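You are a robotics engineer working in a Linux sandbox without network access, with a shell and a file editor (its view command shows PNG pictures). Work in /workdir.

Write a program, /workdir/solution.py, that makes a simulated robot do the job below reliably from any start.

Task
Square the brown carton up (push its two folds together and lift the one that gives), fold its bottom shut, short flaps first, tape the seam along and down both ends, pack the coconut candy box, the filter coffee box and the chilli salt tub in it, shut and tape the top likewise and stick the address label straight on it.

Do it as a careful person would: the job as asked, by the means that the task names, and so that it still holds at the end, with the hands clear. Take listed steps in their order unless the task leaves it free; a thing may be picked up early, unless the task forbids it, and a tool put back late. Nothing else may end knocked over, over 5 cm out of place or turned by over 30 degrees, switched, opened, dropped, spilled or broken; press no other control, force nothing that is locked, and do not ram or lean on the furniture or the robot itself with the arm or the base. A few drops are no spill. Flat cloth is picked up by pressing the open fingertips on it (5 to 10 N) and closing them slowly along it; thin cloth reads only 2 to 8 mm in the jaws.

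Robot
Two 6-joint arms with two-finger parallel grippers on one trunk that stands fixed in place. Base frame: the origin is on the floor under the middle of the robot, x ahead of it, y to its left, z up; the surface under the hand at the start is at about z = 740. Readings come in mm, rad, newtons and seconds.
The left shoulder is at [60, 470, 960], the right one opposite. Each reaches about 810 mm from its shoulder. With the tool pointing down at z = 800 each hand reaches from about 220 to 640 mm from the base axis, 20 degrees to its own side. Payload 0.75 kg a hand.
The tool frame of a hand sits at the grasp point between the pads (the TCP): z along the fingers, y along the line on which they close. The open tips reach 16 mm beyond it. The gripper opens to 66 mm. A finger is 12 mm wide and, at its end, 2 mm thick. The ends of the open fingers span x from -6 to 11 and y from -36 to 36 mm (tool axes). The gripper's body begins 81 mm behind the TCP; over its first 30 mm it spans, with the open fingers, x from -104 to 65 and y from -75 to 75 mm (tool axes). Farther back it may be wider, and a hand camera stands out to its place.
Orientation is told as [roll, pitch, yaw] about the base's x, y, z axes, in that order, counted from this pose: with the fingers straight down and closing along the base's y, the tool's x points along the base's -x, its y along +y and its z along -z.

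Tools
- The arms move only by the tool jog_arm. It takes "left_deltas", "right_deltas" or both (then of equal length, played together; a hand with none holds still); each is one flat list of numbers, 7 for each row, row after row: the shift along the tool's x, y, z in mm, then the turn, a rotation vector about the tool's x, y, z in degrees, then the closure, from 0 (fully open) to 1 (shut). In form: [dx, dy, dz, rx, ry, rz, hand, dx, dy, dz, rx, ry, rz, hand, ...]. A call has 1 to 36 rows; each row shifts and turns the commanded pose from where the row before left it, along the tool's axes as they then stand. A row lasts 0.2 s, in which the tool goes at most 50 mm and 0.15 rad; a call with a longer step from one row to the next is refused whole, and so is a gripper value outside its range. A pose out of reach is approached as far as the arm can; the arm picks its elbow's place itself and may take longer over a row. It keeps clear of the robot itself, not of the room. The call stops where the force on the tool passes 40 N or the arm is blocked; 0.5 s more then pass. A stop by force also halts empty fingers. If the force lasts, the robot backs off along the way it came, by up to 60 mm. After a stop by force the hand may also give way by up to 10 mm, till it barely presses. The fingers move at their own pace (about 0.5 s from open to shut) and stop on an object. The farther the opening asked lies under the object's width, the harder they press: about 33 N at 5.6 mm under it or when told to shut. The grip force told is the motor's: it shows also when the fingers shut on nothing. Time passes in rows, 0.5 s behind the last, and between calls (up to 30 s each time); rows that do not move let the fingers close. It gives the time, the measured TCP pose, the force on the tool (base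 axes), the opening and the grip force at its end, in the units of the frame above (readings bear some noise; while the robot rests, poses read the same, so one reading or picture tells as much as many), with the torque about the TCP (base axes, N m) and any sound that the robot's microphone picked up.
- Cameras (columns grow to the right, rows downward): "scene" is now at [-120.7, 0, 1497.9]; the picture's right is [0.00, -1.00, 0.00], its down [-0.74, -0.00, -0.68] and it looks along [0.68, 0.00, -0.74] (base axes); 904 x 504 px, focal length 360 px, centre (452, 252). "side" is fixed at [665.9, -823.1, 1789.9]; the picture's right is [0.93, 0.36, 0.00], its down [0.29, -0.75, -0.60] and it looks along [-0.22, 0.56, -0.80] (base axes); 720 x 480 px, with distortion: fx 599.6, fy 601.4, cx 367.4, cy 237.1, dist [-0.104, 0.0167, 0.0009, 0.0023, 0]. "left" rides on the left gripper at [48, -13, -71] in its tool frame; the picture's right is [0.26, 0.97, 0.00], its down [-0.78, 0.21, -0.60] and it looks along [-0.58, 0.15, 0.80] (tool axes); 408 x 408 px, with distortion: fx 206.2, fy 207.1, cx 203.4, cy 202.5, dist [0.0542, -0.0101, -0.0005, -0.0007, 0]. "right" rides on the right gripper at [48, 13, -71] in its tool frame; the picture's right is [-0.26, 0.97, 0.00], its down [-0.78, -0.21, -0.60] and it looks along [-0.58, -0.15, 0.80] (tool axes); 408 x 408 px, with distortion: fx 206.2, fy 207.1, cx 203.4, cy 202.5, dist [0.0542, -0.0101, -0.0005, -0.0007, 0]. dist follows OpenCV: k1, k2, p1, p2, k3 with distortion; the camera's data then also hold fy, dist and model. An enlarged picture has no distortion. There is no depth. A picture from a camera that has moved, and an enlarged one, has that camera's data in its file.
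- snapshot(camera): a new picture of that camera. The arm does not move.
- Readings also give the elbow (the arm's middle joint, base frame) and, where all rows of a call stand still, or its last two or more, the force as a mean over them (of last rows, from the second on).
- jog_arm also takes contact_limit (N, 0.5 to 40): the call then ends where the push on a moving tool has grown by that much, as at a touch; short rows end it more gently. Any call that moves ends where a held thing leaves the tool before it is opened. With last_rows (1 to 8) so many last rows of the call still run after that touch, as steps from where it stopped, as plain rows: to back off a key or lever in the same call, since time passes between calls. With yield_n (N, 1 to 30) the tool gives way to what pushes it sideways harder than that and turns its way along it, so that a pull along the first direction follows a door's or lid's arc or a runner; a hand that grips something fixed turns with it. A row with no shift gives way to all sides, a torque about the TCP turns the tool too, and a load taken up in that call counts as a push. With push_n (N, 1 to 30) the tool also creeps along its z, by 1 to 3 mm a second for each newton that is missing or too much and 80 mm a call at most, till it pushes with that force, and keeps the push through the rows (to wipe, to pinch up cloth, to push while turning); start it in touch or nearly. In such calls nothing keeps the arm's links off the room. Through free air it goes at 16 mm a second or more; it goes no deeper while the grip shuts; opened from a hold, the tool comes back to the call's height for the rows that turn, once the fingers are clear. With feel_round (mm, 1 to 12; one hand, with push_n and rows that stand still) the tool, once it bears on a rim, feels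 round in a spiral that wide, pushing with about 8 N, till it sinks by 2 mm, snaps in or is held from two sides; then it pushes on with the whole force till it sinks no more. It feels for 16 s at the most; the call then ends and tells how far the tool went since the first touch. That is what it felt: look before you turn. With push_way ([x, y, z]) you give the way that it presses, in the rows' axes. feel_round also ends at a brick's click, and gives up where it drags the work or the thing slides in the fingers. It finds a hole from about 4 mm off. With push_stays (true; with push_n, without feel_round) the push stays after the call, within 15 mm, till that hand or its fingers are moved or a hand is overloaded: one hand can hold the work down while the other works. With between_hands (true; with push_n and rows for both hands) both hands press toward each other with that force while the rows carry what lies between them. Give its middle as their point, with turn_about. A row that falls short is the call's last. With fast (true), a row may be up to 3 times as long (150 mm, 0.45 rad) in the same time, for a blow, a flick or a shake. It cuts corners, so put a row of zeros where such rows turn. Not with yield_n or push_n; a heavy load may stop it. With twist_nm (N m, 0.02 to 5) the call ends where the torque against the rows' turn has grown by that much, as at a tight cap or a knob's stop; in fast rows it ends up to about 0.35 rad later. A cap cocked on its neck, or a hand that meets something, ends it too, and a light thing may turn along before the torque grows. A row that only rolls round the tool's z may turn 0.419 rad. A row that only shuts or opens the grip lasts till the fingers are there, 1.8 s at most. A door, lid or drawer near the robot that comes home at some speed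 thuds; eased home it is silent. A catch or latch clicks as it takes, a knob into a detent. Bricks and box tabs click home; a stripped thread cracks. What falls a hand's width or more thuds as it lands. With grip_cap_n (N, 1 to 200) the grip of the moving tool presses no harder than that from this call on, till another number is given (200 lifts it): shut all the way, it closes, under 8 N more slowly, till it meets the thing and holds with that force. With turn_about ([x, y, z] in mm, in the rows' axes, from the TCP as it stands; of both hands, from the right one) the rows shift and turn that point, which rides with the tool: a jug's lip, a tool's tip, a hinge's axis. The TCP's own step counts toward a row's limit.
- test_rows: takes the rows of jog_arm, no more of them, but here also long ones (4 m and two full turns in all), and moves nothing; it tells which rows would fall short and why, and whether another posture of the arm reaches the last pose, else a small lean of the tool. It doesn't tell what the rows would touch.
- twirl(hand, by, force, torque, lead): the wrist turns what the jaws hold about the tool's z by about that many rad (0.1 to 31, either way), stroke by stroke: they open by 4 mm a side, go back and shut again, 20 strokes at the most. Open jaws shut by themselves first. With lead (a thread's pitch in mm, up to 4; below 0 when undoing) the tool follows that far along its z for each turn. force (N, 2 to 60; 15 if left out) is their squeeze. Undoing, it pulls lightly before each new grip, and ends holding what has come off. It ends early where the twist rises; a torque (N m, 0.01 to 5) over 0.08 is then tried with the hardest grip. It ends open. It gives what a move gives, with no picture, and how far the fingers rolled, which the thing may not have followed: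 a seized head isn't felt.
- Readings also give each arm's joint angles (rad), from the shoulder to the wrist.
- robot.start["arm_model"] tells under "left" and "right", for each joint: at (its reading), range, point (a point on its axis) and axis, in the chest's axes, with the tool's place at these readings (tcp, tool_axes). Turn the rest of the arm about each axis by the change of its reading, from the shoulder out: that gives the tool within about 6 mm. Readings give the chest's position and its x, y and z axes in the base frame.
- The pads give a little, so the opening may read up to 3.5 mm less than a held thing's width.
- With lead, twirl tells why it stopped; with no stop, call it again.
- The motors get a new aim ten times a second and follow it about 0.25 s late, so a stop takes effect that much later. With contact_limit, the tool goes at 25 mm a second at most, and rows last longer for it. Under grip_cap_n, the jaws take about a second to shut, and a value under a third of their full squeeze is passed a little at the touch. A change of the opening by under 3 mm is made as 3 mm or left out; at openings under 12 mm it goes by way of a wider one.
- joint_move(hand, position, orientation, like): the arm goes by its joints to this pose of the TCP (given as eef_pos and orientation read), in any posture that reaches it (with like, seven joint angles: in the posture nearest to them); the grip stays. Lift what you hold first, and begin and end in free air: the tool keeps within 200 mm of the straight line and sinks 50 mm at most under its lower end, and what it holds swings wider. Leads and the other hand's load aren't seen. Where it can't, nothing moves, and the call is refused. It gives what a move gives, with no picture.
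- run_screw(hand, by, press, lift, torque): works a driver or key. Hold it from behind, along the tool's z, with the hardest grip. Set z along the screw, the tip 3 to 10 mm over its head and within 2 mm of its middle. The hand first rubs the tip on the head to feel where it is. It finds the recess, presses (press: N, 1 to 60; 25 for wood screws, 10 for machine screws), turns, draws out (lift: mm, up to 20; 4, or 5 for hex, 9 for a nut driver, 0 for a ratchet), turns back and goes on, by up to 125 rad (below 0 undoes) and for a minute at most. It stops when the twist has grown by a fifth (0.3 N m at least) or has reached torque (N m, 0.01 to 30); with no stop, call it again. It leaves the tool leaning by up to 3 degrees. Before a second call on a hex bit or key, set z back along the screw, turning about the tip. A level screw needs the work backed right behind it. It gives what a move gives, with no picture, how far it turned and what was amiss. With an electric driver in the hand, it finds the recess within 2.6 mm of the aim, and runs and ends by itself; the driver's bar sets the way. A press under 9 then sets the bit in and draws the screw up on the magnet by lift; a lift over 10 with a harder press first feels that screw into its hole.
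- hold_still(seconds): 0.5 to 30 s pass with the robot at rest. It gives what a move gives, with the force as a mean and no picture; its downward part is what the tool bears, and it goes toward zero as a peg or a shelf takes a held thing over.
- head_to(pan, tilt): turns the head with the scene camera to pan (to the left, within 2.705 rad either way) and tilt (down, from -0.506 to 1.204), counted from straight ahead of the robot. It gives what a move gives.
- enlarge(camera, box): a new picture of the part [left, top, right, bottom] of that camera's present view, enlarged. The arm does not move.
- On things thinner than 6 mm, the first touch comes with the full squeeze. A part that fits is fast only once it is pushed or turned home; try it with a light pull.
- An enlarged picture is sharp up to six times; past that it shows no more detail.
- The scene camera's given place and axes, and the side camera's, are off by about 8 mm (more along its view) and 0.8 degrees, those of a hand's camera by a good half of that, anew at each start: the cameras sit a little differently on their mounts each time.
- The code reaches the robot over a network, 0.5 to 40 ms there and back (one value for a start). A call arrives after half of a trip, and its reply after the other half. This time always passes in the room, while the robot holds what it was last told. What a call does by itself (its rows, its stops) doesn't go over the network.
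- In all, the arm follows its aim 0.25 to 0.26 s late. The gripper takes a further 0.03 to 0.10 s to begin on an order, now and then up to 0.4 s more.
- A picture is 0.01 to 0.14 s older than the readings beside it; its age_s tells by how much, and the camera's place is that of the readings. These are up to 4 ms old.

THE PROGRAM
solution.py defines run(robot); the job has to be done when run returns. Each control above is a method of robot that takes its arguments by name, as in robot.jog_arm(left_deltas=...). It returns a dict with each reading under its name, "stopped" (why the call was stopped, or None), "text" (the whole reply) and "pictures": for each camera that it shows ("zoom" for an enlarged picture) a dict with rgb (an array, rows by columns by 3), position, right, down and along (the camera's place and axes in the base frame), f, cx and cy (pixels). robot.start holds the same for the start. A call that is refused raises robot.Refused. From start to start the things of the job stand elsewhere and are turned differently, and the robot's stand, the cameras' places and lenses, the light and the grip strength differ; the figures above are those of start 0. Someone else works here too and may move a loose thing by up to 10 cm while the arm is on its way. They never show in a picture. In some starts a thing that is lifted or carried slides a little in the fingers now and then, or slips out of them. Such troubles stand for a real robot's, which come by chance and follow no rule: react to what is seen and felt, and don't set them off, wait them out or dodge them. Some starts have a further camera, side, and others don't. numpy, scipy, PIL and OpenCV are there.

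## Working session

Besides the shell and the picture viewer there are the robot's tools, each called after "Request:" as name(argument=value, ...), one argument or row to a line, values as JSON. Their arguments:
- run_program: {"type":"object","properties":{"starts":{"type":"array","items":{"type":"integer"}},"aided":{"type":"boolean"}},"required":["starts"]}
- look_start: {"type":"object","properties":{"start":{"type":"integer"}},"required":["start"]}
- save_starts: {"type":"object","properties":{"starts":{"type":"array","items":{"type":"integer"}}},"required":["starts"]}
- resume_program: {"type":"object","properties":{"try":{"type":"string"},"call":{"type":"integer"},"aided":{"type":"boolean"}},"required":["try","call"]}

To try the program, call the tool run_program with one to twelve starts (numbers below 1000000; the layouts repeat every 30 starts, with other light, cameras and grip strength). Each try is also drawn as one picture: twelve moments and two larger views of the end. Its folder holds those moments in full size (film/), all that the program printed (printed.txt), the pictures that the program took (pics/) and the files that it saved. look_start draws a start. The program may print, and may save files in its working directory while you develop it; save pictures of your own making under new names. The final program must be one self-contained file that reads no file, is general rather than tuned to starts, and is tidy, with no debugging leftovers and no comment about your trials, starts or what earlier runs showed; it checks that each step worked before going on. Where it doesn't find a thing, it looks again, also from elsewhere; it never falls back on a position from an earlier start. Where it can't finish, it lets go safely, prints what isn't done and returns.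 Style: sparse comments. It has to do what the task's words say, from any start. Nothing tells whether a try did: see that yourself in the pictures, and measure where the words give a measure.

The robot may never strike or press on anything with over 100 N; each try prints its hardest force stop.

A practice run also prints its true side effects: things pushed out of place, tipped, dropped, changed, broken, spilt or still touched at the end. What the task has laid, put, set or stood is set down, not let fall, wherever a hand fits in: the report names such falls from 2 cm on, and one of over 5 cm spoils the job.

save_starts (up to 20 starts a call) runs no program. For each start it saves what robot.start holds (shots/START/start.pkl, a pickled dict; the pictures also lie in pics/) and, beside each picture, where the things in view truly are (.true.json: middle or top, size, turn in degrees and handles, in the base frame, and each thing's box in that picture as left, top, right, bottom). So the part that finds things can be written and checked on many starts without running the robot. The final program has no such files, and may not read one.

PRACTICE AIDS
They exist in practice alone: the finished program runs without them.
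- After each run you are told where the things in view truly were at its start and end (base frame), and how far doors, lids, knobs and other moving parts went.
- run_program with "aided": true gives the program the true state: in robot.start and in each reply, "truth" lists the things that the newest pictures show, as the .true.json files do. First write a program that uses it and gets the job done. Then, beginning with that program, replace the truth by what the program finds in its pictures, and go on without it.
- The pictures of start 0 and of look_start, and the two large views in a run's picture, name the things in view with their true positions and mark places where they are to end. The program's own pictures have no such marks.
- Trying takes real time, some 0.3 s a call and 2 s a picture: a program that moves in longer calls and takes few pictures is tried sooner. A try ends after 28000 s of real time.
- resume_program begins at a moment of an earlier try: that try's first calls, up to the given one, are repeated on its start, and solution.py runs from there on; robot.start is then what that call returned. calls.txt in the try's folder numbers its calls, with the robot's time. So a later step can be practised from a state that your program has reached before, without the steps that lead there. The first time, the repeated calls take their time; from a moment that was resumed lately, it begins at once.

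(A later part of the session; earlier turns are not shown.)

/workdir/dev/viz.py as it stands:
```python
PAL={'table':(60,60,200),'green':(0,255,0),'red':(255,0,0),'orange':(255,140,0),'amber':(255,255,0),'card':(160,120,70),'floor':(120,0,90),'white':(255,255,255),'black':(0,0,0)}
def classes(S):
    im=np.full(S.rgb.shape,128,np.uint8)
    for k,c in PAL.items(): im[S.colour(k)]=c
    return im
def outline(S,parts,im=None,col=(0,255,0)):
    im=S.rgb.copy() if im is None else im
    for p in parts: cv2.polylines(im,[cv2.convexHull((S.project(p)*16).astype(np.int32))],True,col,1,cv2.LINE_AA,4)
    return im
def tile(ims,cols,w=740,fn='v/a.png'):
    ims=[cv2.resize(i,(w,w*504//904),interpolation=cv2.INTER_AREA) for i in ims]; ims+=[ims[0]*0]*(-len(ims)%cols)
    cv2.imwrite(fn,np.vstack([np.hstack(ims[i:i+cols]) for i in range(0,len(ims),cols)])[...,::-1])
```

```bash
cd /workdir; cat src/c_vision.py src/d_start.py
```

```text
# ---------------------------------------------------------------- shapes

TABLE = 740
HALF_LENGTH, HALF_WIDTH, BOARD, FLAP = 110, 80, 3, 80
LONG_HINGE, SHORT_HINGE = 51, 47
STRAIGHT, SHUT = (0, 0, 0, 0), (90, 90, 90, 90)

GUN_HEIGHT = 769
GUN_HANDLE = cuboid((-153, -23), (-28, -6), (-16, 16))
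GUN_ROLL = cylinder(35, 9, 54, (-24, 24))
GUN_DISC = cylinder(35, 9, 35, (-24, 24))
GUN_ROLLER = cylinder(140, -50, 12.5, (-26, 26))

LABEL_HEIGHT = 815
LABEL = cuboid((-57, 57), (-38, 38), (0,))

Good = namedtuple('Good', 'name colour length width height')
CANDY = Good('coconut candy box', 'green', 110, 50, 34)
COFFEE = Good('filter coffee box', 'red', 90, 52, 40)
TUB = Good('chilli salt tub', 'orange', 54, 54, 46)
GOODS = CANDY, COFFEE, TUB


class Pose(namedtuple('Pose', 'P R')):
    def at(self, x, y, z):
        return self.P + self.R @ vec(x, y, z)

    def place(self, points):
        return self.P + points @ self.R.T

    @property
    def yaw(self):
        return heading(self.R[:, 1]) - 90


def good_shape(good):
    zs = -good.height / 2, good.height / 2
    if good is TUB:
        return cylinder(0, 0, good.width / 2, zs)
    return cuboid((-good.length / 2, good.length / 2), (-good.width / 2, good.width / 2), zs)


def carton_shape(corner, upper, lower):
    """The panels of the carton: y along its length, z along the tube; flaps in the order far, left, near, right."""
    across = vec(sin(corner), -cos(corner), 0) * HALF_WIDTH
    corners = [across - Y * HALF_LENGTH, across + Y * HALF_LENGTH, Y * HALF_LENGTH - across, -Y * HALF_LENGTH - across]
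    panels = []
    for i, hinge in enumerate((LONG_HINGE, SHORT_HINGE) * 2):
        a, b = corners[i], corners[(i + 1) % 4]
        along = unit(b - a)
        out = vec(along[1], -along[0], 0)
        edge = np.array([a - along * 2, b + along * 2])
        panels.append(np.vstack([edge + Z * z + out * t for z in (hinge, -hinge) for t in (0, BOARD)]))
        edge = np.array([a + along * 2, b - along * 2])
        for up, fold in ((Z, upper[i]), (-Z, lower[i])):
            way, face = up * cos(fold) - out * sin(fold), out * cos(fold) + up * sin(fold)
            panels.append(np.vstack([edge + up * hinge + way * r + face * t for r in (0, FLAP) for t in (0, BOARD)]))
    return np.array(panels)


def lying_shape(x, y, yaw, corner, tilt=0):
    """The carton on its side, by the middle of the wall that it lies on; tilt lifts it about its left fold."""
    R = Rz(yaw) @ Rx(-tilt)
    fold = vec(x, y, TABLE + BOARD) + Rz(yaw) @ Y * HALF_LENGTH
    centre = fold + R @ vec(0, -HALF_LENGTH - HALF_WIDTH * cos(corner), HALF_WIDTH * sin(corner))
    return Pose(centre, R @ Ry(-90)).place(carton_shape(corner, STRAIGHT, STRAIGHT))


def finger_shape(side, gap, length=1., margin=0.):
    tip = cuboid((-margin, 6 + margin), (-margin, 1 + margin), (16 + margin,))
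    root = cuboid((-9 - margin, 14 + margin), (-margin, 9.5 + margin), (-8,))
    return (np.vstack([tip, tip + (root - tip) * length]) + Y * gap / 2) * vec(1, side, 1)


# ---------------------------------------------------------------- vision

class Sight:
    """A picture with its camera; colours are judged against the blue of the table."""

    def __init__(self, picture, error, table_colour=None):
        self.rgb, self.picture = picture['rgb'], picture
        self.focal, self.centre = picture['f'], vec(picture['cx'], picture['cy'])
        self.table_colour, self.classes = table_colour, None
        self.correct(error)

    def correct(self, error):
        axes = np.array([self.picture[k] for k in ('right', 'down', 'along')], float)
        self.origin, self.axes = vec(*self.picture['position']) + error[:3] @ axes, rot(error[3:]) @ axes

    def project(self, P):
        d = (P - self.origin) @ self.axes.T
        return self.centre + self.focal * d[..., :2] / d[..., 2:]

    def scale(self, P):
        return self.focal / ((P - self.origin) @ self.axes[2])

    def ground(self, u, z):
        ray = np.concatenate([(u - self.centre) / self.focal, np.ones_like(u[..., :1])], -1) @ self.axes
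        return self.origin + ray * (z - self.origin[2]) / ray[..., 2:]

    def colour(self, *names):
        if self.classes is None:
            logs = np.log(cv2.GaussianBlur(self.rgb.astype(np.float32), (0, 0), .8) + 4)
            if self.table_colour is None:
                bluish = logs[..., 2] - logs[..., 0] > .2
                self.table_colour = np.median(logs[bluish], 0) if bluish.any() else np.log(vec(94, 117, 140))
            r, light, b = np.moveaxis(logs - self.table_colour, -1, 0)
            r, b = r - light, b - light
            dull = (r > .08) & (r < .55) & (b > -.62) & (b < -.08)
            self.classes = {
                'table': (b - r > -.28) & (b > -.25) & (r > -.2),
                'green': (r < .02) & (b < -.42),
                'red': (r > 1) & (b > -.85),
                'orange': (r > .74) & (b < -.95),
                'amber': (r > .5) & (r < .76) & (b < -1),
                'card': (r > .38) & (r < .74) & (b > -1) & (b < np.where(light > -.5, -.48, -.64)),
                'floor': (r > .68) & (r < 1) & (b > -.68),
                'warm': r > .42,
                'white': dull & (r < .38) & (b > -.48) & (light > .25),
                'black': dull & (light < -.42)}
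        return np.any([self.classes[name] for name in names], 0)

    def tint(self, points):
        """The median hue about these points, whatever the light's strength."""
        u = self.project(points).astype(np.float32)[None]
        logs = np.log(cv2.remap(self.rgb, u[..., 0], u[..., 1], cv2.INTER_LINEAR)[0] + 4.)
        return np.median(logs[:, ::2] - logs[:, 1:2], 0)

    def blobs(self, mask, z, least):
        """Patches of at least that many mm2 at height z, largest first: (area, points on that plane)."""
        mask = cv2.morphologyEx(mask.astype(np.uint8), cv2.MORPH_OPEN, np.ones((3, 3)))
        found = []
        for contour in cv2.findContours(mask, cv2.RETR_EXTERNAL, cv2.CHAIN_APPROX_NONE)[0]:
            points = self.ground(contour[:, 0].astype(float), z)
            area = cv2.contourArea(points[:, :2].astype(np.float32))
            if area > least:
                found.append((area, points))
        return sorted(found, key=lambda blob: -blob[0])

    def draw(self, parts, size=None, corner=0, zoom=1):
        """The silhouette of convex parts, in the picture or in a window of it."""
        mask = np.zeros(size or self.rgb.shape[:2], np.uint8)
        for part in parts:
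            u = (self.project(part) - corner) * zoom
            cv2.fillConvexPoly(mask, cv2.convexHull((u * 16).astype(np.int32)), 1, cv2.LINE_8, 4)
        return mask.astype(np.float32)

    def share(self, parts, *names):
        """Which part of the silhouette has one of these colours."""
        mask = self.draw(parts)
        return float((mask * self.colour(*names)).sum() / max(mask.sum(), 1))

    def fit(self, layers, starts, steps, rounds=5, doubt=None):
        """Find the parameters for which the silhouettes cover most of their own colours and least of others.

        layers: (parameters -> convex parts, own colours, other colours). doubt: how far the parameters may
        lie from the start. Gives the parameters and how well they fit, 1 at best.
        """
        u = self.project(np.vstack([part for shape, _, _ in layers for s in starts for part in shape(*s)]))
        margin = 20 + .15 * np.ptp(u, axis=0).max()
        corner, extent = u.min(0) - margin, np.ptp(u, axis=0) + 2 * margin
        zoom = 360 / math.sqrt(extent.prod())
        size = tuple(int(n) for n in extent * zoom)
        weights = [cv2.warpAffine(self.colour(*own).astype(np.float32) - self.colour(*other),
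                                  np.c_[np.eye(2), -corner] * zoom, size).ravel() for _, own, other in layers]

        def masks(x):
            return [self.draw(shape(*x), size[::-1], corner, zoom).ravel() for shape, _, _ in layers]

        def gain(x, start):
            total = sum(m @ w for m, w in zip(masks(x), weights))
            return total if doubt is None else total - 20 * (((x - start) / doubt) ** 2).sum()

        def climb(x, start, steps, rounds):
            best, moves = gain(x, start), list(np.diag(steps))
            for _ in range(rounds):
                for _ in range(12):
                    origin = x
                    for move in moves + [None]:
                        move = x - origin if move is None else move
                        for sign in (1, -1):
                            while move.any() and (value := gain(x + sign * move, start)) > best:
                                x, best = x + sign * move, value
                    if x is origin:
                        break
                moves = [move / 2 for move in moves]
            return best, x, start

        steps = vec(*steps)
        _, x, start = max((climb(vec(*s), vec(*s), steps, 1) for s in starts), key=lambda o: o[0])
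        x = climb(x, start, steps / 2, rounds - 1)[1]
        right, known, area = np.sum([(m @ w, m @ np.abs(w), m.sum()) for m, w in zip(masks(x), weights)], 0)
        return x, float(right / max(known, .3 * area, 1))

    def fingertips(self, way, reach):
        """Where the two fingertips of a hand at about `way` show: (side, pixel) for those seen clearly."""
        hand = Pose(way.P - way.R @ TIP, way.R)
        bright = cv2.GaussianBlur(self.rgb, (0, 0), 1).max(2).astype(np.float32)
        dark = 1 / (1 + np.exp((bright - .62 * min(np.percentile(bright, 70), 170)) / 6))
        scale = self.scale(way.P)
        n, span = int(36 * scale), int(reach * scale)
        scores, expected = [], []
        for side in (1, -1):
            u = self.project(hand.at(TIP[0], side * way.gap / 2, TIP[2]))
            finger, halo, longer = (self.draw([hand.place(finger_shape(side, way.gap, *size))], (2 * n + 1,) * 2, u - n)
                                    for size in ((1, 0), (.9, 3.5), (1.8, 0)))
            halo *= 1 - longer
            patch = cv2.getRectSubPix(dark, (2 * (n + span) + 1,) * 2, tuple(u))
            scores.append(cv2.matchTemplate(patch, finger / finger.sum() - halo / halo.sum(), cv2.TM_CCORR))
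            expected.append(u)
        slack = np.ones((int(8 * scale) | 1,) * 2, np.uint8)
        near = np.zeros_like(scores[0])
        near[cv2.minMaxLoc(sum(cv2.dilate(s, slack) for s in scores))[3][::-1]] = 1
        peaks = [cv2.minMaxLoc(s * cv2.dilate(near, slack)) for s in scores]
        return [(side, u + peak[3] - span) for side, u, peak in zip((1, -1), expected, peaks) if peak[1] > .78]


BEHIND_CARD = 'table', 'white', 'floor', 'green', 'red', 'orange'


def middle(points):
    return vec(*cv2.minAreaRect(points[:, :2].astype(np.float32))[0])


def find_lying(sight, guess, free):
    """The carton on its side: x, y, yaw, corner angle, tilt; `free` says which of them are sought."""
    def shape(*x):
        full = vec(*guess[0])
        full[free] = x
        return lying_shape(*full)

    x, quality = sight.fit([(shape, ['card'], BEHIND_CARD)], [vec(*g)[free] for g in guess], vec(8, 8, 4, 6, 3)[free])
    if quality < .9:
        raise Failed('the carton is not seen lying on the table')
    found = vec(*guess[0])
    found[free] = x
    return found


def find_flat(sight):
    for _, points in sight.blobs(sight.colour('card'), TABLE + 9, 40000):
        x, y = middle(points)
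        guess = [(*(vec(x, y, 0) + Rz(yaw) @ Y * HALF_WIDTH)[:2], yaw, 2, 0) for yaw in (-50, -25, 0, 25, 50)]
        return find_lying(sight, guess, [0, 1, 2])[:3]
    raise Failed('the flat carton is not seen')


def find_good(sight, good, wanted):
    """wanted: tells whether a place (x, y) can be the good's."""
    z = TABLE + good.height / 2
    points = good_shape(good)
    mask = cv2.morphologyEx(sight.colour(good.colour).astype(np.uint8), cv2.MORPH_CLOSE, np.ones((5, 5)))
    for _, outline in sight.blobs(mask, z, .3 * good.length * good.width):
        if not wanted(middle(outline)):
            continue
        yaws = (0,) if good is TUB else (0, 30, 60, 90, 120, 150)
        layer = (lambda x, y, yaw: [Pose(vec(x, y, z), Rz(yaw)).place(points)], [good.colour], ['table'])
        (x, y, yaw), quality = sight.fit([layer], [(*middle(outline), yaw) for yaw in yaws], (4, 4, 8 * (good is not TUB)))
        if quality > .82:
            return Pose(vec(x, y, z), Rz(wrap(yaw, 180)))
    raise Failed(f'the {good.name} is not seen')


def find_gun(sight):
    def pose(x, y, yaw):
        return Pose(vec(x, y, GUN_HEIGHT) - Rz(yaw) @ vec(35, 9, 0), Rz(yaw))

    layers = [(lambda *x: [pose(*x).place(GUN_HANDLE)], ['red'], ['table', 'floor']),
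              (lambda *x: [pose(*x).place(GUN_ROLL)], ['amber', 'red'], ['table'])]
    for _, outline in sight.blobs(sight.colour('amber', 'red'), GUN_HEIGHT + 24, 7000):
        if sight.share([outline], 'amber') < .1:
            continue
        seen = sight.blobs(sight.colour('amber') & (sight.draw([outline]) > 0), GUN_HEIGHT, 500)
        starts = [(*middle(points), yaw) for _, points in seen[:1] for yaw in range(-60, 91, 15)]
        if starts:
            x, quality = sight.fit(layers, starts, (6, 6, 4))
            if quality > .85:
                return pose(*x)
    raise Failed('the tape gun is not seen')


def find_label(sight, z, wanted):
    mask = cv2.morphologyEx(sight.colour('white').astype(np.uint8), cv2.MORPH_CLOSE, np.ones((7, 7)))
    for area, outline in sight.blobs(mask, z, 5000):
        centre, size, angle = cv2.minAreaRect(outline[:, :2].astype(np.float32))
        if abs(max(size) - 114) < 14 and abs(min(size) - 76) < 10 and wanted(vec(*centre)):
            return Pose(vec(*centre, z), Rz(wrap(angle + 90 * (size[1] > size[0]), 180)))
    raise Failed('the label is not seen')


def find_table_edge(sight):
    """The x of the table's near edge in front of the robot."""
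    xs, ys = np.mgrid[150:500:2., -380:0:10.]
    u = sight.project(np.dstack([xs, ys, np.full_like(xs, TABLE)])).astype(np.float32)
    blue = cv2.remap(sight.colour('table').astype(np.uint8), u[..., 0], u[..., 1], cv2.INTER_NEAREST)
    solid = cv2.erode(blue, np.ones((3, 1), np.uint8))
    edges = xs[solid.argmax(0), 0][solid.any(0)]
    if not len(edges):
        raise Failed('the table is not seen')
    return float(np.percentile(edges, 15))


# ---------------------------------------------------------------- finding the bearings

HEAD = -.06, .87
SHOWING = [(0, .4, 2.8, -.8, -1.5, -.8), (.1, -.2, 2.4, -1.7, -1.3, -.1), (-.1, .5, 1.9, -1.9, -1.5, -.2),
           (.7, .8, 1.3, -1.9, -1.2, .2), (1, .9, 1.1, -1.3, -1, -.1), (1, .7, 1.6, -.7, -.8, .2),
           (1, .9, .8, 1.2, 1, -1.8), (.4, .1, 1.8, .6, 1.6, -1.8)]
EXPECTED_ERROR = np.r_[6, 6, 9, .01, .01, .01, np.tile(np.r_[vec(1.4, .6, .6, 3.5, .9, 3.5) * DEG, 3, 3, 3], 2)]
RESTING = vec(0, 1.2, 0)


def assume(rig, x):
    rig.camera_error, rig.left.zero, rig.left.mount, rig.right.zero, rig.right.mount = np.split(
        x * EXPECTED_ERROR, (6, 12, 15, 21))


def adjust(job):
    """Solve for the camera's mounting and the arms' errors, from the fingertips seen and the table touched."""
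    rig = job.rig

    def misses(x):
        assume(rig, x)
        out = []
        for side, motors, gap, picture, finger, pixel in job.sightings:
            arm, sight = getattr(rig, side), Sight(picture, rig.camera_error)
            way = arm.way_at(motors + arm.zero)
            out += list((sight.project(way.P + way.R[:, 1] * finger * gap / 2) - pixel) / sight.scale(way.P))
        for side, motors in job.touches:
            arm = getattr(rig, side)
            way = arm.way_at(motors + arm.zero)
            out += [way.P[2] - 3 * abs(way.R[2, 0]) - TABLE] * 3
        return np.r_[out, x * .7]

    plans = [arm.plan - arm.zero for arm in rig.arms]
    for loss in ('soft_l1', 'cauchy'):
        job.errors = least_squares(misses, job.errors, loss=loss, f_scale=3, max_nfev=12).x
    spread = np.median(np.abs(misses(job.errors)[:-len(job.errors)]))
    for arm, plan in zip(rig.arms, plans):
        arm.plan = plan + arm.zero
        arm.goal = arm.way_at(arm.plan)
    rig.wide.correct(rig.camera_error)
    print('cal', len(job.sightings), spread.round(2), rig.camera_error[:3].round(1), *[f'{(a.zero / DEG).round(1)} {a.mount.round(1)}' for a in rig.arms]) if job.touches else 0  # DEV
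    return spread


def calibrate(job):
    """Show the fingertips to the scene camera in several postures."""
    rig = job.rig
    rig.park()
    rig.face(*HEAD)
    rig.wide.colour('table')
    rig.table_colour = rig.wide.table_colour
    shots = []
    for arm in rig.arms:
        poses = np.array(SHOWING) * JOINT_SIGN[arm.side]
        arm.jump(np.r_[PARKED, poses[0, 3:]])
        for q in poses:
            arm.jump(q)
            shots.append((arm, arm.motors, arm.gap, rig.look(arm.now.P, 230)))
        arm.park()
        arm.jump(np.r_[PARKED, RESTING])
    for reach in (45, 15, 6):
        job.sightings = []
        for arm, motors, gap, sight in shots:
            sight.correct(rig.camera_error)
            job.sightings += [(arm.side, motors, gap, dict(sight.picture, rgb=None), *tip)
                              for tip in sight.fingertips(arm.way_at(motors + arm.zero).opened(gap), reach)]
        if min(sum(s[0] == arm.side for s in job.sightings) for arm in rig.arms) < 7:
            raise Failed('the fingertips are not seen')
        spread = adjust(job)
    if spread > 2:
        raise Failed('the pictures of the fingertips do not agree')


def touch_table(job):
    """Lower both hands until they rest on the table, and correct the arms' heights by that."""
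    rig = job.rig
    feeling = {arm: arm.now.P[2] - arm.goal.P[2] for arm in rig.arms}
    for _ in range(14):
        rig.play({arm: [arm.goal.moved(-Z * 2.5)] for arm in feeling})
        for arm, free in list(feeling.items()):
            if arm.now.P[2] - arm.goal.P[2] > free + 2.5:
                job.touches.append((arm.side, arm.motors))
                print('touch', arm.side, (arm.now.P[2] - 3 * abs(arm.now.R[2, 0])).round(1), end='; ')  # DEV
                del feeling[arm]
        if not feeling:
            return adjust(job)
    raise Failed('the table is not felt')


def search(rig, find, near=None, height=260):
    """Look for a thing about the place where it should be, then everywhere, then with the arms and the head moved."""
    if near is not None:
        try:
            return find(rig.look(near, height))
        except Failed:
            pass
    try:
        return find(rig.look(vec(430, -80, TABLE), 760))
    except Failed:
        pass
    for pan in (.3, -.4):
        rig.face(pan, HEAD[1])
        try:
            return find(rig.look(vec(430, 700 * pan, TABLE), 760))
        except Failed as failure:
            reason = failure
        finally:
            rig.face(*HEAD)
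    raise reason


class Job:
    """What is known of the things."""

    def __init__(self, rig):
        self.rig, self.left, self.right = rig, rig.left, rig.right
        self.work = self.box = self.gun_home = self.label = self.lying = None
        self.goods, self.sightings, self.touches = {}, [], []
        self.errors = np.zeros(len(EXPECTED_ERROR))


def survey(job):
    rig = job.rig
    job.work = vec(max(365, search(rig, find_table_edge) + 102), -235, TABLE)
    job.gun_home = search(rig, find_gun)
    job.label = search(rig, lambda sight: find_label(sight, LABEL_HEIGHT, lambda p: p[1] > -50))
    for good in GOODS:
        job.goods[good] = search(rig, lambda sight: find_good(sight, good, lambda p: p[1] > -250))
    compare(job)  # DEV
```

```bash
cd /workdir; cat src/e_erect.py src/f_close.py
```

```text
# ---------------------------------------------------------------- squaring the carton up

def free_strip(job):
    """Between which y the table is free where the carton is worked on."""
    goods = [pose.place(good_shape(good)) for good, pose in job.goods.items()]
    left = np.vstack(goods + [job.label.place(cuboid((-35, 86), (-60, 60), (0,)))])
    right = job.gun_home.place(np.vstack([GUN_HANDLE, GUN_ROLL, GUN_ROLLER]))
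    return (max(right[right[:, 0] < job.work[0] + 160, 1], default=-600),
            min(left[left[:, 0] < job.work[0] + 160, 1], default=300))


def see_flat(job):
    x, y, yaw = search(job.rig, find_flat)
    job.lying = vec(x, y, yaw, 2, 0)
    return Pose(vec(x, y, TABLE), Rz(yaw))


def see_lying(job, corners, free=(0, 1, 2, 3)):
    guess = [np.r_[job.lying[:3], corner, 0] for corner in corners]
    job.lying = find_lying(job.rig.look(vec(job.lying[0], job.lying[1] - 40, TABLE + 60), 420), guess, list(free))
    print('lying', job.lying.round(1), truth_lying(job))  # DEV
    return Pose(vec(*job.lying[:2], TABLE), Rz(job.lying[2])), job.lying[3]


def make_room(job):
    """Slide the flat carton, under two fingertips, to where both folds can be got at."""
    rig = job.rig
    low, high = free_strip(job)
    low, high = low + 274 + 75, high - 113 - 60
    goal = vec(job.work[0] + 10, np.clip(-100, low, high) if low < high else (low + high) / 2, TABLE)
    print('strip', low, high, goal)  # DEV

    def presses(pose, z, force=ZERO):
        return (Way(pose.at(0, 80, z), pose.R @ aimed(-60, 55), 0, force),
                Way(pose.at(0, -225, z), pose.R @ aimed(45, 70), 0, force))

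    for attempt in range(4):
        flat = see_flat(job)
        print('flat', job.lying.round(1), truth_lying(job))  # DEV
        if norm(flat.P - goal) < 12 + 6 * attempt and abs(flat.yaw) < 4 + 2 * attempt:
            return
        stations = [Pose(flat.P + (goal - flat.P) * u, Rz(flat.yaw * (1 - u))) for u in np.linspace(0, 1, 5)]
        drag = unit(goal - flat.P) * 2.5
        ways = [presses(flat, 130), presses(flat, 45)]
        rig.enter(ways + [presses(s, 8) for s in stations])
        rig.both(ways[1])
        if norm(see_flat(job).P - flat.P) < 15:
            rig.both(presses(flat, 8), presses(flat, 8, -Z * 8), step=12)
            rig.both(*[presses(s, 8, drag - Z * 8) for s in stations], step=12, turn=.05, hold=1)
            rig.both(presses(stations[-1], 25), step=15)
        rig.both([Way(arm.goal.P + Z * 110) for arm in rig.arms])
        rig.park()
    raise Failed('the flat carton did not slide')


def crack(job):
    """Push the two folds together and lift the right one until the walls have parted."""
    rig = job.rig
    flat = see_flat(job)
    along = flat.R @ Y

    def pair(force, angle, lean, radius=164):
        anchor, P = flat.at(0, 113, 0), flat.at(0, -110 - radius * cos(angle), 1 + radius * sin(angle))
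        return (Way(anchor, flat.R @ frame(vec(0, -sin(24), -cos(24)), -X), 0, -along * force - Z * 5),
                Way(P, flat.R @ aimed(90, 90 - lean), 0, unit(anchor - P) * force - Z * 3 * (angle == 0)))

    def outside(by, z):
        return [Way(w.P + along * by * s + Z * z, w.R, 0) for w, s in zip(pair(0, 0, 28), (1, -1))]

    rig.enter([outside(16, 130), outside(16, 0), pair(0, 12, 4), pair(0, 66, 15)])
    rig.both(outside(16, 45))
    if norm(see_flat(job).P - flat.P) > 8:
        raise Failed('the carton has been moved')
    rig.both(outside(16, 12), step=15)
    if not job.touches:
        touch_table(job)
        rig.both([Way(arm.now.P + Z * 3) for arm in rig.arms])
        flat = see_flat(job)
    rig.both(outside(16, 2), step=10)
    rig.both([w.pushing(-Z * 3) for w in outside(16, 0)], pair(5, 0, 28), pair(10, 0, 28), pair(10, 12, 28), step=10)
    for sweep in range(6):
        rig.both(*[pair(16 + 2 * sweep, 12, lean) for lean in np.linspace(30, 4, 16)[::1 - sweep % 2 * 2]], turn=.05)
        print('sweep', sweep, lags(job))  # DEV
        if see_lying(job, (2, 8, 15), range(5))[1] > 8:
            break
    else:
        rig.both(pair(5, 0, 28), outside(16, 10), step=10)
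        raise Failed('the folds did not give')
    rig.both(pair(12, 25, 15), pair(8, 40, 15), pair(6, 55, 15), pair(5, 66, 15), step=15, hold=3)
    print('top', lags(job), truth_lying(job))  # DEV
    rig.both(pair(5, 55, 15), pair(4, 40, 15), pair(3, 28, 15), pair(0, 24, 15, 185), step=15)
    job.right.shift(Z * 30 - along * 20)
    if see_lying(job, (20, 35, 50))[1] < 18:
        raise Failed('the carton fell flat again')


def notch(wall, angle, dip, beyond=0, push=0, gap=40):
    """The right hand with the raised fold between its fingertips; wall: the pose of the wall on the table."""
    R = wall.R @ frame(vec(0, cos(dip), -sin(dip)), -X)
    slope = max(angle, dip)
    out = wall.R @ vec(0, -cos(slope), sin(slope))
    fold = wall.at(0, -110 - (163 + beyond) * cos(angle), 10 + (163 + beyond) * sin(angle))
    P = fold + R[:, 1] * gap / 2 - out * gap * cos(dip) / sin(slope)
    return Way(P, R, gap, wall.R @ vec(0, sin(angle), cos(angle)) * push)


def square(job):
    """Raise the wall past upright, so that it springs back to square."""
    rig, left, right = job.rig, job.left, job.right
    start, corner = see_lying(job, (job.lying[3],))
    goal = vec(job.work[0] + 10, -170, TABLE)

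    def wall(u):
        return Pose(start.P + (goal - start.P) * u, Rz(start.yaw * (1 - u)))

    def prop(pose, angle, lean, z):
        R = pose.R @ frame(vec(0, -sin(lean), -cos(lean)), -X)
        return Way(pose.at(0, 113 - max(z, 0) * cos(angle) / sin(angle), z), R, 0, pose.R @ Y * -4)

    rise = [(prop(wall(u), angle, lean, z), notch(wall(u), angle, 55, 2 if angle < 90 else -2, 3))
            for angle, u, lean, z in ((40, 0, 24, -2), (55, 0, 24, -1), (65, .1, 28, 6), (70, .5, 36, 10),
                                      (75, 1, 42, 12), (87, 1, 46, 14), (98, 1, 50, 16)) if angle > corner]
    end = wall(1)
    over = [notch(end, angle, 58 + (angle - 104) / 2, -5).pushing(Y * 2) for angle in np.linspace(104, 138, 5)]
    back = [notch(end, angle, 58, beyond) for angle, beyond in ((122, 5), (110, 10), (95, 20), (85, 35), (75, 70))]
    first = notch(start, corner, 62)
    near = first.moved(start.R @ vec(0, -30, 15))
    right.shift(Z * 60)
    right.enter([near.moved(Z * 70), first] + [pair[1] for pair in rise] + over + back)
    rig.both((prop(start, 90, 24, -2).moved(Y * 5).pushing(ZERO), near))
    right.go(first, step=15)
    rig.both(*rise, step=15)
    print('risen', lags(job), truth_lying(job))  # DEV
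    rig.both((prop(end, 90, 50, 25).moved(Y * 25).pushing(ZERO), over[0]), step=10)
    left.shift(vec(0, 105, 115))
    right.go(*over[1:], step=15)
    rig.wait(8)
    print('over', lags(job), truth_lying(job))  # DEV
    right.go(*back, step=15)
    job.lying[:3] = *goal[:2], 0
    if abs(see_lying(job, (75, 90, 105))[1] - 90) > 12:
        raise Failed('the carton is not square')


# ---------------------------------------------------------------- standing and turning the carton

INVERTED, UPRIGHT = TABLE + LONG_HINGE + FLAP, TABLE + LONG_HINGE + BOARD


def see_box(job, upper, lower, corner=None):
    """Where the standing carton is; job.box holds the guess."""
    z = job.box.P[2]

    def shape(x, y, yaw, angle=corner):
        return Pose(vec(x, y, z), Rz(yaw)).place(carton_shape(angle, upper, lower))

    def find(sight):
        count = 3 if corner else 4
        starts = [(*job.box.P[:2] + d, job.box.yaw, 90)[:count] for d in ((0, 0), (40, 0), (-40, 0), (0, 40), (0, -40))]
        x, quality = sight.fit([(shape, ['card', 'amber'], BEHIND_CARD)], starts, (8, 8, 4, 4)[:count])
        print('box', x.round(1), round(quality, 2), truth_box(job))  # DEV
        if quality < .88:
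            raise Failed('the standing carton is not seen')
        return x

    x = search(job.rig, find, job.box.P + Z * 20, 440)
    job.box = Pose(vec(*x[:2], z), Rz(x[2]))
    return job.box


def at_ends(pose, reach, dip, roll, gap=58):
    """Both hands before the end walls; roll turns them about the carton's length."""
    return tuple(Way(pose.at(0, s * reach, 0), pose.R @ Ry(roll) @ aimed(-90 * s, dip), gap) for s in (1, -1))


def squeezing(pair, force):
    towards = unit(pair[1].P - pair[0].P) * force
    return pair[0].pushing(towards), pair[1].pushing(-towards)


def stand(job):
    """Squeeze the end walls and roll the carton on to its top flaps."""
    rig = job.rig
    wall, corner = see_lying(job, (job.lying[3],))
    start = wall.at(0, -123 * cos(corner), 123)
    end = vec(job.work[0] + 40, job.work[1], INVERTED)

    def held(u, reach=112, up=0):
        return at_ends(Pose(start + (end - start) * u + Z * up, Rz(wall.yaw * (1 - u))), reach, 5, 90 * u - 90)

    carry = [held(0, up=60)] + [held(u, up=90) for u in np.linspace(0, 1, 7)[1:]]
    job.right.shift(vec(0, -20, 50))
    rig.enter([held(0, 175, 120), held(0, 140)] + carry + [held(1, 170, 40)])
    rig.both(held(0, 145, 20), held(0, 130))
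    rig.both(held(0), squeezing(held(0), 16), step=10, hold=1)
    print('squeeze', lags(job), truth_box(job))  # DEV
    rig.both(*[squeezing(pair, 16) for pair in carry], step=20, turn=.1)
    print('rolled', lags(job), truth_box(job))  # DEV
    rig.both(squeezing(held(1, up=-6), 16), step=10, hold=1)
    print('down', lags(job), truth_box(job))  # DEV
    rig.both(held(1, up=-6), held(1, 125, -6), step=8)
    rig.both(held(1, 190, 60))
    job.box = Pose(vec(*job.work[:2], INVERTED), np.eye(3))
    see_box(job, STRAIGHT, STRAIGHT)


# ---------------------------------------------------------------- folding the flaps

LID = LONG_HINGE + BOARD


def on_flap(box, out, angle, radius, aside=ZERO):
    """A point on the outside of the upper flap whose wall faces `out`."""
    hinge = out * vec(HALF_WIDTH, HALF_LENGTH, 0) + Z * (LONG_HINGE if out[0] else SHORT_HINGE)
    return box.at(*hinge + (Z * cos(angle) - out * sin(angle)) * radius + (out * cos(angle) + Z * sin(angle)) * BOARD + aside)


def fold_short_flaps(job):
    rig, box = job.rig, job.box

    def pair(angle, radius, force=0):
        dip = 20 + max(0, angle - 20) / 4
        return tuple(Way(on_flap(box, Y * s, angle, radius), box.R @ aimed(-90 * s, dip), 60,
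                         box.R @ vec(0, s * cos(angle), sin(angle)) * -force) for s in (1, -1))

    fold = [pair(0, 62), pair(20, 62, 3), pair(40, 62, 3), pair(60, 50, 3), pair(80, 50, 3), pair(100, 50, 3)]
    rig.enter([pair(-45, 95), pair(-15, 65)] + fold)
    rig.both(pair(-15, 65))
    rig.both(*fold, step=12)
    rig.wait(3)
    print('shorts', lags(job), truth_box(job))  # DEV
    rig.both(pair(70, 50), pair(30, 62), pair(-20, 80), step=20)


def crease(job):
    """Pinch the right short flap against its wall, so that it stays level by itself."""
    right, box = job.right, job.box

    def way(lean, depth, inside, gap=OPEN):
        return Way(box.at(0, inside - HALF_LENGTH - 1, SHORT_HINGE - depth), box.R @ frame(vec(0, sin(lean), -cos(lean)), -X), gap)

    down = [way(5, -95, 25), way(5, -45, 25), way(5, 0, 22), way(15, 20, 20), way(20, 32, 16, 60)]
    right.enter(down)
    right.go(*down[1:], step=14)
    right.go(way(20, 32, 12, 40), way(20, 32, 12, 18), hold=3)
    job.rig.wait(5)
    print('crease', lags(job), truth_box(job))  # DEV
    right.go(way(20, 32, 16), hold=2)
    right.go(*down[-2::-1], step=20)


def holding_flaps(box, height=0):
    return Way(box.at(0, 78, LID + height), box.R @ aimed(-90, 30), OPEN)


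def fold_long_flaps(job):
    """The left hand, astride the near flap, keeps the left short flap level until the far flap lies on it."""
    rig, left, right, box = job.rig, job.left, job.right, job.box

    def astride(y, z, gap=56):
        return Way(box.at(-68, y, SHORT_HINGE + z), box.R @ aimed(-90, 25), gap)

    def far(angle, radius, force=0):
        return Way(on_flap(box, X, angle, radius, Y * 40), box.R @ aimed(120, 50), 0,
                   box.R @ vec(cos(angle), 0, sin(angle)) * -force)

    def near(angle, radius, force=0):
        return Way(on_flap(box, -X, angle, radius, Y * 78 + X * OPEN / 2), box.R @ aimed(-90, 30), OPEN,
                   box.R @ vec(-cos(angle), 0, sin(angle)) * -force)

    fold = [(0, 66, 0), (15, 66, 5), (40, 62, 5), (65, 54, 5), (90, 47, 8)]
    right.enter([far(-20, 130), far(-20, 72)] + [far(*f) for f in fold])
    pin = astride(76, 0, 40)
    left.go(astride(150, 70), astride(80, 62))
    left.go(astride(76, 0), pin, pin.pushing(-Z * 12), step=12, hold=1)
    print('pin', lags(job), truth_box(job))  # DEV
    right.go(far(-20, 72))
    rig.both(*[(pin.pushing(box.R @ X * force * cos(angle) - Z * 12), far(angle, radius, force))
               for angle, radius, force in fold], step=12, hold=1)
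    print('far', lags(job), truth_box(job))  # DEV
    left.go(pin, astride(76, 30, 44), astride(78, 66, 44), step=15)
    for angle, radius, force in fold:
        rig.both((near(angle, radius, force), far(*fold[-1]).pushing(box.R @ X * -force * cos(angle) - Z * 10)), step=12)
        print('near', angle, lags(job), truth_box(job))  # DEV
    shot(job, 'near')  # DEV
    left.go(holding_flaps(box).pushing(-Z * 14))
    right.go(far(*fold[-1][:2]), far(60, 70), far(60, 70).moved(vec(0, -140, 50)))
    print('held', lags(job), truth_box(job))  # DEV
    shot(job, 'held')  # DEV


def shut1(job):
    fold_short_flaps(job)
    see_box(job, (0, 55, 0, 55), STRAIGHT, 90)
    crease(job)
    see_box(job, (0, 55, 0, 90), STRAIGHT, 90)


def shut2(job):
    fold_long_flaps(job)
```

```bash
cd /workdir; cat src/g_tape.py dev/tail.py dev/fake.py dev/sub.py dev/load.py
```

```text
# ---------------------------------------------------------------- the tape gun

GRIP, ROLLER = vec(-85, -17, 0), vec(140, -50, 0)
IN_LINE = frame(-X, Z)


def gun_in_hand(tilt, slip, across):
    """The gun's pose in the tool's axes."""
    R = Rx(1) @ Ry(tilt) @ IN_LINE
    return Pose(vec(across, 0, 6) + R @ (X * slip - GRIP), R)


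def find_held_gun(sight, hand):
    def placed(*parts):
        return lambda *x: [hand.place(gun_in_hand(*x).place(points)) for points in parts]

    layer = placed(GUN_HANDLE, GUN_ROLL), ['warm'], ['table', 'white']
    x, quality = sight.fit([layer], [(tilt, 0, -4) for tilt in range(-45, 31, 15)], (4, 6, 3), doubt=vec(90, 20, 4))
    print('held gun', x.round(1), round(quality, 2), gun_in_hand(*x).at(*ROLLER).round(1), end=' ')  # DEV
    if quality < .85 or sight.share(placed(GUN_ROLL)(*x), 'amber', 'orange') < .15:
        raise Failed('the tape gun is not seen in the hand')
    return x


def see_held_gun(job):
    """Look at the hanging gun edge-on, and make its roller the working point."""
    rig, right = job.rig, job.right
    right.work_with(ZERO)
    hand = Pose(*right.now[:2])
    x = find_held_gun(rig.look(hand.at(0, 0, 100), 320), hand)
    job.gun = gun_in_hand(*x)
    right.load = job.gun.at(30, 0, 0), Z * 4.5
    print(gun_rel(job))  # DEV
    return x[0]


def showing_gun(job, lean=0):
    P = vec(job.work[0], -490, TABLE + 290)
    return Way(P, Rz(heading(P - job.rig.wide.origin) + 90) @ Ry(-lean) @ DOWN, 0)


def take_gun(job):
    """Lift the gun by its handle; its weight swings it down until it hangs in line with the fingers."""
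    rig, right = job.rig, job.right
    gun = search(rig, find_gun, job.gun_home.P)
    right.work_with(ZERO)

    def way(shift, lean=15, gap=58):
        return Way(gun.at(*GRIP + shift), gun.R @ Ry(-lean) @ DOWN, gap)

    def lift():
        return [way(vec(10, 0, 80), 15, 0), way(vec(0, 0, 160), 8, 0), way(vec(-20, 0, 250), 0, 0), showing_gun(job)]

    right.enter([way(Z * 110), way(ZERO)] + lift())
    gun = search(rig, find_gun, gun.P)
    right.go(way(Z * 110), way(Z * 40))
    right.go(way(ZERO), step=15)
    right.grip(0, grip_cap_n=200)
    if not 15 < right.gap < 28:
        raise Failed('the handle of the tape gun is not in the fingers')
    right.load = Z * 60, Z * 3.5
    right.go(*lift(), step=20)
    lean = -see_held_gun(job) + 17
    for _ in range(3):
        right.go(showing_gun(job, lean), turn=.08, hold=2)
        right.go(showing_gun(job, 10), turn=.08, hold=1)
        if see_held_gun(job) > 9:
            break
        lean += 10
    right.work_with(job.gun.at(*ROLLER))


def put_gun_back(job):
    """Stand the gun on its nose and let it down about that."""
    right, home = job.right, job.gun_home
    tilt = heading(job.gun.R[::-2, 0])
    right.work_with(ZERO)

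    def way(pitch, lean, up=0):
        P = home.at(150, -17, -29) + home.R @ Ry(pitch) @ vec(-235, 0, 29)
        return Way(P + Z * up, home.R @ Ry(-lean) @ DOWN, 0)

    right.go(way(70, tilt + 20, 70), way(70, tilt + 20, 20), turn=.1)
    right.load = Z * 60, Z * 3
    right.go(way(68, tilt + 20), way(50, 28), way(30, 20), way(15, 15), way(0, 15, -1), step=14)
    right.load = ZERO, ZERO
    print('laid', lags(job), truth_gun(job).P)  # DEV
    right.grip(50)
    right.shift(Z * 130, step=25)
    right.work_with(TIP)
    gun = search(job.rig, find_gun, home.P)
    print('back', gun.P - home.P, gun.yaw - home.yaw)  # DEV
    if norm(gun.P - home.P) > 35 or abs(wrap(gun.yaw - home.yaw)) > 20:
        raise Failed('the tape gun is not back in its place')


# ---------------------------------------------------------------- taping

END = HALF_LENGTH + BOARD
ON_TOP, ON_END, DOWN_END = LID + 12.5, END + 12.5, LID - 66


def rolling(job, y, z, slant, force=ZERO):
    """The roller at that place over the seam, with the gun slanting to the right."""
    box = job.box
    return Way(box.at(0, y, z), box.R @ Rx(slant) @ DOWN @ IN_LINE @ job.gun.R.T, 0, box.R @ force)


def bare_spots(sight, box, spots):
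    """Those of the spots (y, z) on the seam's line that look no different from the card beside them."""
    def tint(y, z, xs):
        return sight.tint(box.place(cuboid(xs, (y,), (z,))))

    print([round(norm(tint(*spot, range(-9, 10, 2)) - tint(*spot, [*range(-62, -40, 2), *range(42, 64, 2)])), 2) for spot in spots])  # DEV
    return [spot for spot in spots
            if norm(tint(*spot, range(-9, 10, 2)) - tint(*spot, [*range(-62, -40, 2), *range(42, 64, 2)])) < .12]


def tack(job):
    """A first piece of tape keeps the long flaps down."""
    right, down = job.right, -Z * 8
    right.go(rolling(job, -240, ON_TOP + 10, 30), rolling(job, -130, ON_TOP + 40, 40), rolling(job, 20, ON_TOP + 22, 40), turn=.1)
    right.go(rolling(job, 20, ON_TOP, 40), rolling(job, 20, ON_TOP, 40, down), rolling(job, -50, ON_TOP, 40, down), step=10)
    right.go(rolling(job, -50, ON_TOP + 20, 40), rolling(job, -220, ON_TOP + 50, 40))
    if len(bare_spots(job.rig.look(job.box.at(0, 0, LID), 260), job.box, [(y, LID) for y in range(-45, 20, 10)])) > 2:
        raise Failed('the tape has not taken')


def holding_aside(box, height=0):
    return Way(box.at(-54, 30, LID + height), box.R @ aimed(-42, 35), 0)


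def run_tape(job, press=12):
    """Up the left end, along the seam and down the right end, where the blade cuts."""
    rig, left, right, box = job.rig, job.left, job.right, job.box
    hold, down = holding_aside(box).pushing(-Z * 20), -Z * 8
    over = [holding_flaps(box, 30), Way(box.at(-40, 60, LID + 25), box.R @ aimed(-66, 44), 0), holding_aside(box, 25)]
    left.go(holding_flaps(box, 10), *over)
    left.go(holding_aside(box), hold, step=10)
    right.go(*[rolling(job, *s) for s in ((-110, ON_TOP + 45, 38), (ON_END + 22, ON_TOP + 25, 25), (ON_END + 18, LID - 20, 12),
                                          (ON_END + 12, DOWN_END, 3))], turn=.1)
    path = [rolling(job, *s) for s in (
        (ON_END, DOWN_END, 3), (ON_END, DOWN_END, 3, -Y * press), (ON_END, LID + 4, 8, -Y * press), (ON_END + 5, LID + 8, 12),
        (ON_END, ON_TOP + 12, 20), (END - 6, ON_TOP + 10, 25), (END - 6, ON_TOP, 25, down), (0, ON_TOP, 40, down),
        (-END - 6, ON_TOP, 52, down), (-ON_END - 14, ON_TOP - 4, 58), (-ON_END - 12, LID - 12, 64), (-ON_END, LID - 12, 64, Y * press),
        (-ON_END, DOWN_END, 64, Y * press), (-ON_END - 4, DOWN_END, 64), (-ON_END - 4, DOWN_END, 42))]
    for way in path:  # DEV
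        rig.both((hold.pushing(hold.F - way.F * vec(.7, .7, 0)), way), step=10, turn=.08)  # DEV
        print((box.R.T @ (way.P - box.P)).round()[1:], roller(job))  # DEV
    #rig.both(*[(hold.pushing(hold.F - way.F * vec(.7, .7, 0)), way) for way in path], step=10, turn=.08)
    right.go(rolling(job, -ON_END - 120, DOWN_END + 30, 30))
    print(roller(job))  # DEV
    left.go(*over[::-1], holding_flaps(box, 20).moved(Y * 130))


def check_tape(job):
    rig, box = job.rig, job.box
    views = at_ends(Pose(box.at(0, 0, LID + 10), box.R), END + 80, 32, 0, OPEN)
    job.right.enter([views[1]])
    rig.both(views)
    box = see_box(job, SHUT, STRAIGHT if box.P[2] > UPRIGHT else SHUT, 90)
    bare = bare_spots(rig.look(box.at(0, 0, LID), 260), box, [(y, LID) for y in range(-104, 105, 13)])
    for arm in rig.arms:
        bare += bare_spots(arm.look(), box, [(END * arm.outward[1], LID - depth) for depth in (12, 23, 34, 45)])
    return bare


def turn_over(job):
    rig, start = job.rig, job.box
    end = vec(*job.work[:2], UPRIGHT)

    def held(u, reach=112, up=0):
        P = start.P + (end - start.P) * u * vec(1, 1, 0)
        return at_ends(Pose(vec(*P[:2], P[2] + up), Rz(start.yaw * (1 - u))), reach, 62 * u - 27, 180 - 180 * u)

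    carry = [held(0, up=25)] + [held(u, up=50) for u in np.linspace(0, 1, 13)[1:-1]] + [held(1, up=10)]
    drop = UPRIGHT - INVERTED
    rig.enter([held(0, 190, 70), held(0, 140)] + carry + [held(1, up=drop), held(1, 170, drop + 50)])
    rig.both(held(0, 150, 10), held(0, 130))
    rig.both(held(0), squeezing(held(0), 16), step=10, hold=1)
    print('squeeze', lags(job), truth_box(job))  # DEV
    for i, pair in enumerate(carry):
        rig.both(squeezing(pair, 16), step=20, turn=.1); print(i, lags(job), truth_box(job)[:34], TRUTH['left top flap']['centre'])
        if i in (0, 2, 4, 6): shot(job, f'r{i}')
    print('rolled', lags(job), truth_box(job))  # DEV
    rig.both(squeezing(held(1, up=drop - 5), 16), step=12, hold=1)
    print('down', lags(job), truth_box(job))  # DEV
    rig.both(held(1, up=drop - 3), held(1, 125, drop), step=8)
    rig.both(held(1, 190, drop + 60))
    job.box = Pose(end, np.eye(3))
    see_box(job, STRAIGHT, SHUT, 90)


# ================================================================ DEV
import pickle, glob, time, traceback
from PIL import Image
np.set_printoptions(linewidth=200, formatter={'float': lambda v: f'{v:.4g}' if abs(v) > .005 else '0'})
TRUTH = {}
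_call = Rig.call
def _counted(self, tool, **k):
    self.n = getattr(self, 'n', 0) + 1
    r = _call(self, tool, **k)
    self.t = r.get('time', getattr(self, 't', 0))
    for t in r.get('truth') or []: TRUTH[t['name'].replace('brown carton ', '')] = t
    if r.get('stopped'): print('STOP', self.n, r['stopped'][:130])
    if 'as far as the arm can' in r.get('text', ''): print('SHORT', self.n, r['text'].split('as far as the arm can')[1][:100])
    for l in r.get('text', '').split('\n'):
        if 'heard' in l.lower(): self.heard = getattr(self, 'heard', []) + [l[7:40]]
    for h in SHOULDER:
        if h + '_wrist_force' in r: getattr(self, h).F = vec(*r[h + '_wrist_force'])
    return r
Rig.call = _counted
def truth(job):
    if 'truth' in job.rig.robot.start: job.rig.call('snapshot', camera='scene')
    return TRUTH
def truth_lying(job):
    T = truth(job)
    if 'brown carton' not in T: return ''
    c = T['brown carton']; return f"| true {c['centre']} {c['yaw'] + 90} tilt {c['tilt']} wall {T['left wall']['now']}"
def truth_box(job):
    T = truth(job)
    if not {'brown carton', 'left wall', 'right wall'} <= set(T): return ''
    c = T['brown carton']; P = (vec(*T['left wall']['centre']) + vec(*T['right wall']['centre'])) / 2
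    f = lambda e: [round(T.get(f'{n} {e} flap', {'now': -99})['now']) for n in ('back', 'left', 'front', 'right')]
    return f"| true {P.round()} {wrap(c['yaw'] + 90, 180)} tilt {c['tilt']} wall {T['left wall']['now']} bot {f('bottom')} top {f('top')}"
def lags(job):
    h = getattr(job.rig, 'heard', []); job.rig.heard = []
    return ' '.join(f"{a.side[0]} {(a.now.P - a.goal.P).round()} F{a.F.round()} w{a.gap:.0f}" for a in job.rig.arms) + (f' {h}' if h else '')
def compare(job):
    T = truth(job); out = []
    for n, p in [(g.name, p) for g, p in job.goods.items()] + [('red tape gun', job.gun_home), ('address label', job.label)]:
        if n in T: out.append(f"{n.split()[1]} {(p.P - T[n]['centre'])[:2].round(1)} {wrap(heading(p.R[:, 0]) - T[n]['yaw'], 90):.1f}")
    print('errors', *out, 'work', job.work)
def shot(job, name, P=None, size=420, side=True):
    P = job.work + Z * 100 if P is None else P
    Image.fromarray(job.rig.look(P, size).rgb).save(name + 'c.png')
    c = SIDE.get('c')
    if c and side:
        s = Sight(dict(c, rgb=None), np.zeros(6)); u = s.project(P); h = vec(1.5, 1) * size * s.scale(P) / 2
        box = np.r_[np.maximum(u - h, 0), np.minimum(u + h, (720, 480))]
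        Image.fromarray(job.rig.call('enlarge', camera='side', box=[int(v) for v in box])['pictures']['zoom']['rgb']).save(name + 'i.png')
SIDE = {}
def plain(v):
    if isinstance(v, Pose): return ('@pose', v.P, v.R)
    if isinstance(v, Way): return ('@way', *v)
    if isinstance(v, Good): return ('@good', v.name)
    if isinstance(v, Sight): return ('@sight', dict(v.picture, rgb=v.rgb[..., :0]))
    if isinstance(v, dict): return {plain(k): plain(x) for k, x in v.items()}
    return v
def unplain(v):
    if isinstance(v, tuple) and v and isinstance(v[0], str):
        if v[0] == '@pose': return Pose(*v[1:])
        if v[0] == '@way': return Way(*v[1:])
        if v[0] == '@good': return [g for g in GOODS if g.name == v[1]][0]
        if v[0] == '@sight': return Sight(v[1], np.zeros(6))
    if isinstance(v, dict): return {unplain(k): unplain(x) for k, x in v.items()}
    return v
def objs(job): return job, job.rig, job.left, job.right
def mark(job, name):
    job.rig.wait(.5)
    st = [plain({k: v for k, v in o.__dict__.items() if k not in ('rig', 'robot', 'left', 'right', 'arms')}) for o in objs(job)]
    with open('state2.pkl', 'ab') as f: pickle.dump((job.rig.t, np.r_[job.left.motors, job.right.motors], st, TRUTH, SIDE), f)
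    print('MARK', name, job.rig.n, 't', round(job.rig.t))
def restore(job):
    t = job.rig.robot.start['time']; key = np.r_[job.left.motors, job.right.motors]
    for fn in sorted(glob.glob('../*/state2.pkl'), reverse=True):
        with open(fn, 'rb') as f:
            while True:
                try: t1, k1, st, T, S = pickle.load(f)
                except EOFError: break
                if abs(t1 - t) < 3 + t * .02 and np.abs(k1 - key).max() < .012:
                    for o, d in zip(objs(job), st): o.__dict__.update(unplain(d))
                    TRUTH.update(T); SIDE.update(S); job.rig.wide.correct(job.rig.camera_error); return
    raise SystemExit('NOT RESTORED')
def stages(robot, *fs):
    job = Job(Rig(robot)); job.done = []
    if robot.start['time'] > 0: restore(job)
    else:
        for arm in job.rig.arms: arm.sent = (arm.told[0] + Z * 9, DOWN)
        if 'side' in robot.start['pictures']: SIDE['c'] = dict(robot.start['pictures']['side'], rgb=None)
    for i, f in enumerate(fs):
        if i < len(job.done): continue
        try: f(job)
        except Failed as e:
            print('FAILED', f.__name__, e, lags(job), truth_box(job), [f'{l.name}:{l.lineno}' for l in traceback.extract_tb(e.__traceback__)[1:4]]); shot(job, 'fail'); return
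        job.done = job.done + [f.__name__]; mark(job, f.__name__)
def bearings(job): calibrate(job); survey(job)
IN_LINE_ = frame(-X, Z)
def truth_gun(job):
    T = truth(job)
    if 'red tape gun' not in T: return None
    g = T['red tape gun']; C = vec(*g['centre']); H = vec(*g['handles'][0]); R1 = job.right.now.R @ IN_LINE_ if C[2] > 800 else Rz(g['yaw'])
    def res(w):
        R = rot(w) @ R1; hx = math.hypot(R[0, 0], R[1, 0])
        return np.r_[(R @ vec(-93.2, -17, 0) - (H - C)) / .5, (math.acos(np.clip(R[2, 2], -1, 1)) / DEG - g['tilt']) / .4, hx * wrap(heading(R[:, 0]) - g['yaw']) / .4, w / .3]
    return Pose(C, rot(least_squares(res, np.ones(3) * .01).x) @ R1)
def gun_rel(job):
    G = truth_gun(job)
    if G is None: return ''
    w = job.right.now; p = w.P - w.R @ job.right.point
    return f'| true roller in tool {(w.R.T @ (G.at(140, -50, 0) - p)).round(1)} turn {(rotvec(w.R.T @ G.R @ IN_LINE_.T) / DEG).round(1)}'
def roller(job):
    G = truth_gun(job); T = TRUTH
    if G is None: return lags(job)
    c = T['brown carton']; R = Rz(wrap(c['yaw'] + 90, 180)); P = (vec(*T['left wall']['centre']) + vec(*T['right wall']['centre'])) / 2
    h = getattr(job.rig, 'heard', []); job.rig.heard = []; M = R.T @ G.R
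    return f"{(R.T @ (G.at(140, -50, 0) - P)).round()} psi {math.atan2(M[1, 0], -M[2, 0]) / DEG:.0f} tilt {M[0, 0] / DEG:.0f} F{job.right.F.round()} box {(P - job.box.P).round()} {h or ''}"
import sys; sys.path.insert(0,'/workdir')
from solution import *
import solution as S
class FArm(Arm):
    def __init__(s, side):
        s.side=side; s.zero=np.zeros(6); s.mount=ZERO; s.point=TIP; s.goal=Way(gap=OPEN)
L,Rr=FArm('left'),FArm('right')
def rep(arm,ways,tag=''):
    out=[]
    for q in postures(arm.side,*arm.tcp(ways[0])):
        qs=[q]
        last=arm.way_at(q)
        for w in ways:
            w=w.after(last)
            for u in last.towards(w,arm.rows_to(last,w,20,.07)):
                n=nearest_posture(arm.side,*arm.tcp(u),qs[-1])
                if n is None: qs=None; break
                qs.append(n)
            if qs is None: break
            last=w
        if qs is None: out.append('unreach'); continue
        qs=np.array(qs); out.append(f'room {arm.room(q,ways):.2f} lo {qs.min(0).round(1)} hi {qs.max(0).round(1)}')
    print(tag,*out,sep=' | ')
def sub(fn,a,b):
    s=open(fn).read(); assert s.count(a)==1,(fn,s.count(a),a); open(fn,'w').write(s.replace(a,b))
def between(fn,a,b,new):
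    s=open(fn).read(); i=s.index(a); j=s.index(b,i+1) if b else len(s); open(fn,'w').write(s[:i]+new+s[j:])
import json,glob,sys,pickle
exec(''.join(open(f).read() for f in sorted(glob.glob('src/[a-y]_*.py')))+open('dev/viz.py').read())
np.set_printoptions(precision=2,suppress=True,linewidth=200)
def load(fn,err=np.zeros(6),table=None):
    c=json.load(open(fn[:-4]+'.json')); c['rgb']=cv2.imread(fn)[...,::-1].copy(); return Sight(c,err,table)
def states(run):
    out=[]
    with open(f'runs/{run}/state2.pkl','rb') as f:
        while True:
            try: out.append(pickle.load(f))
            except EOFError: return out
```

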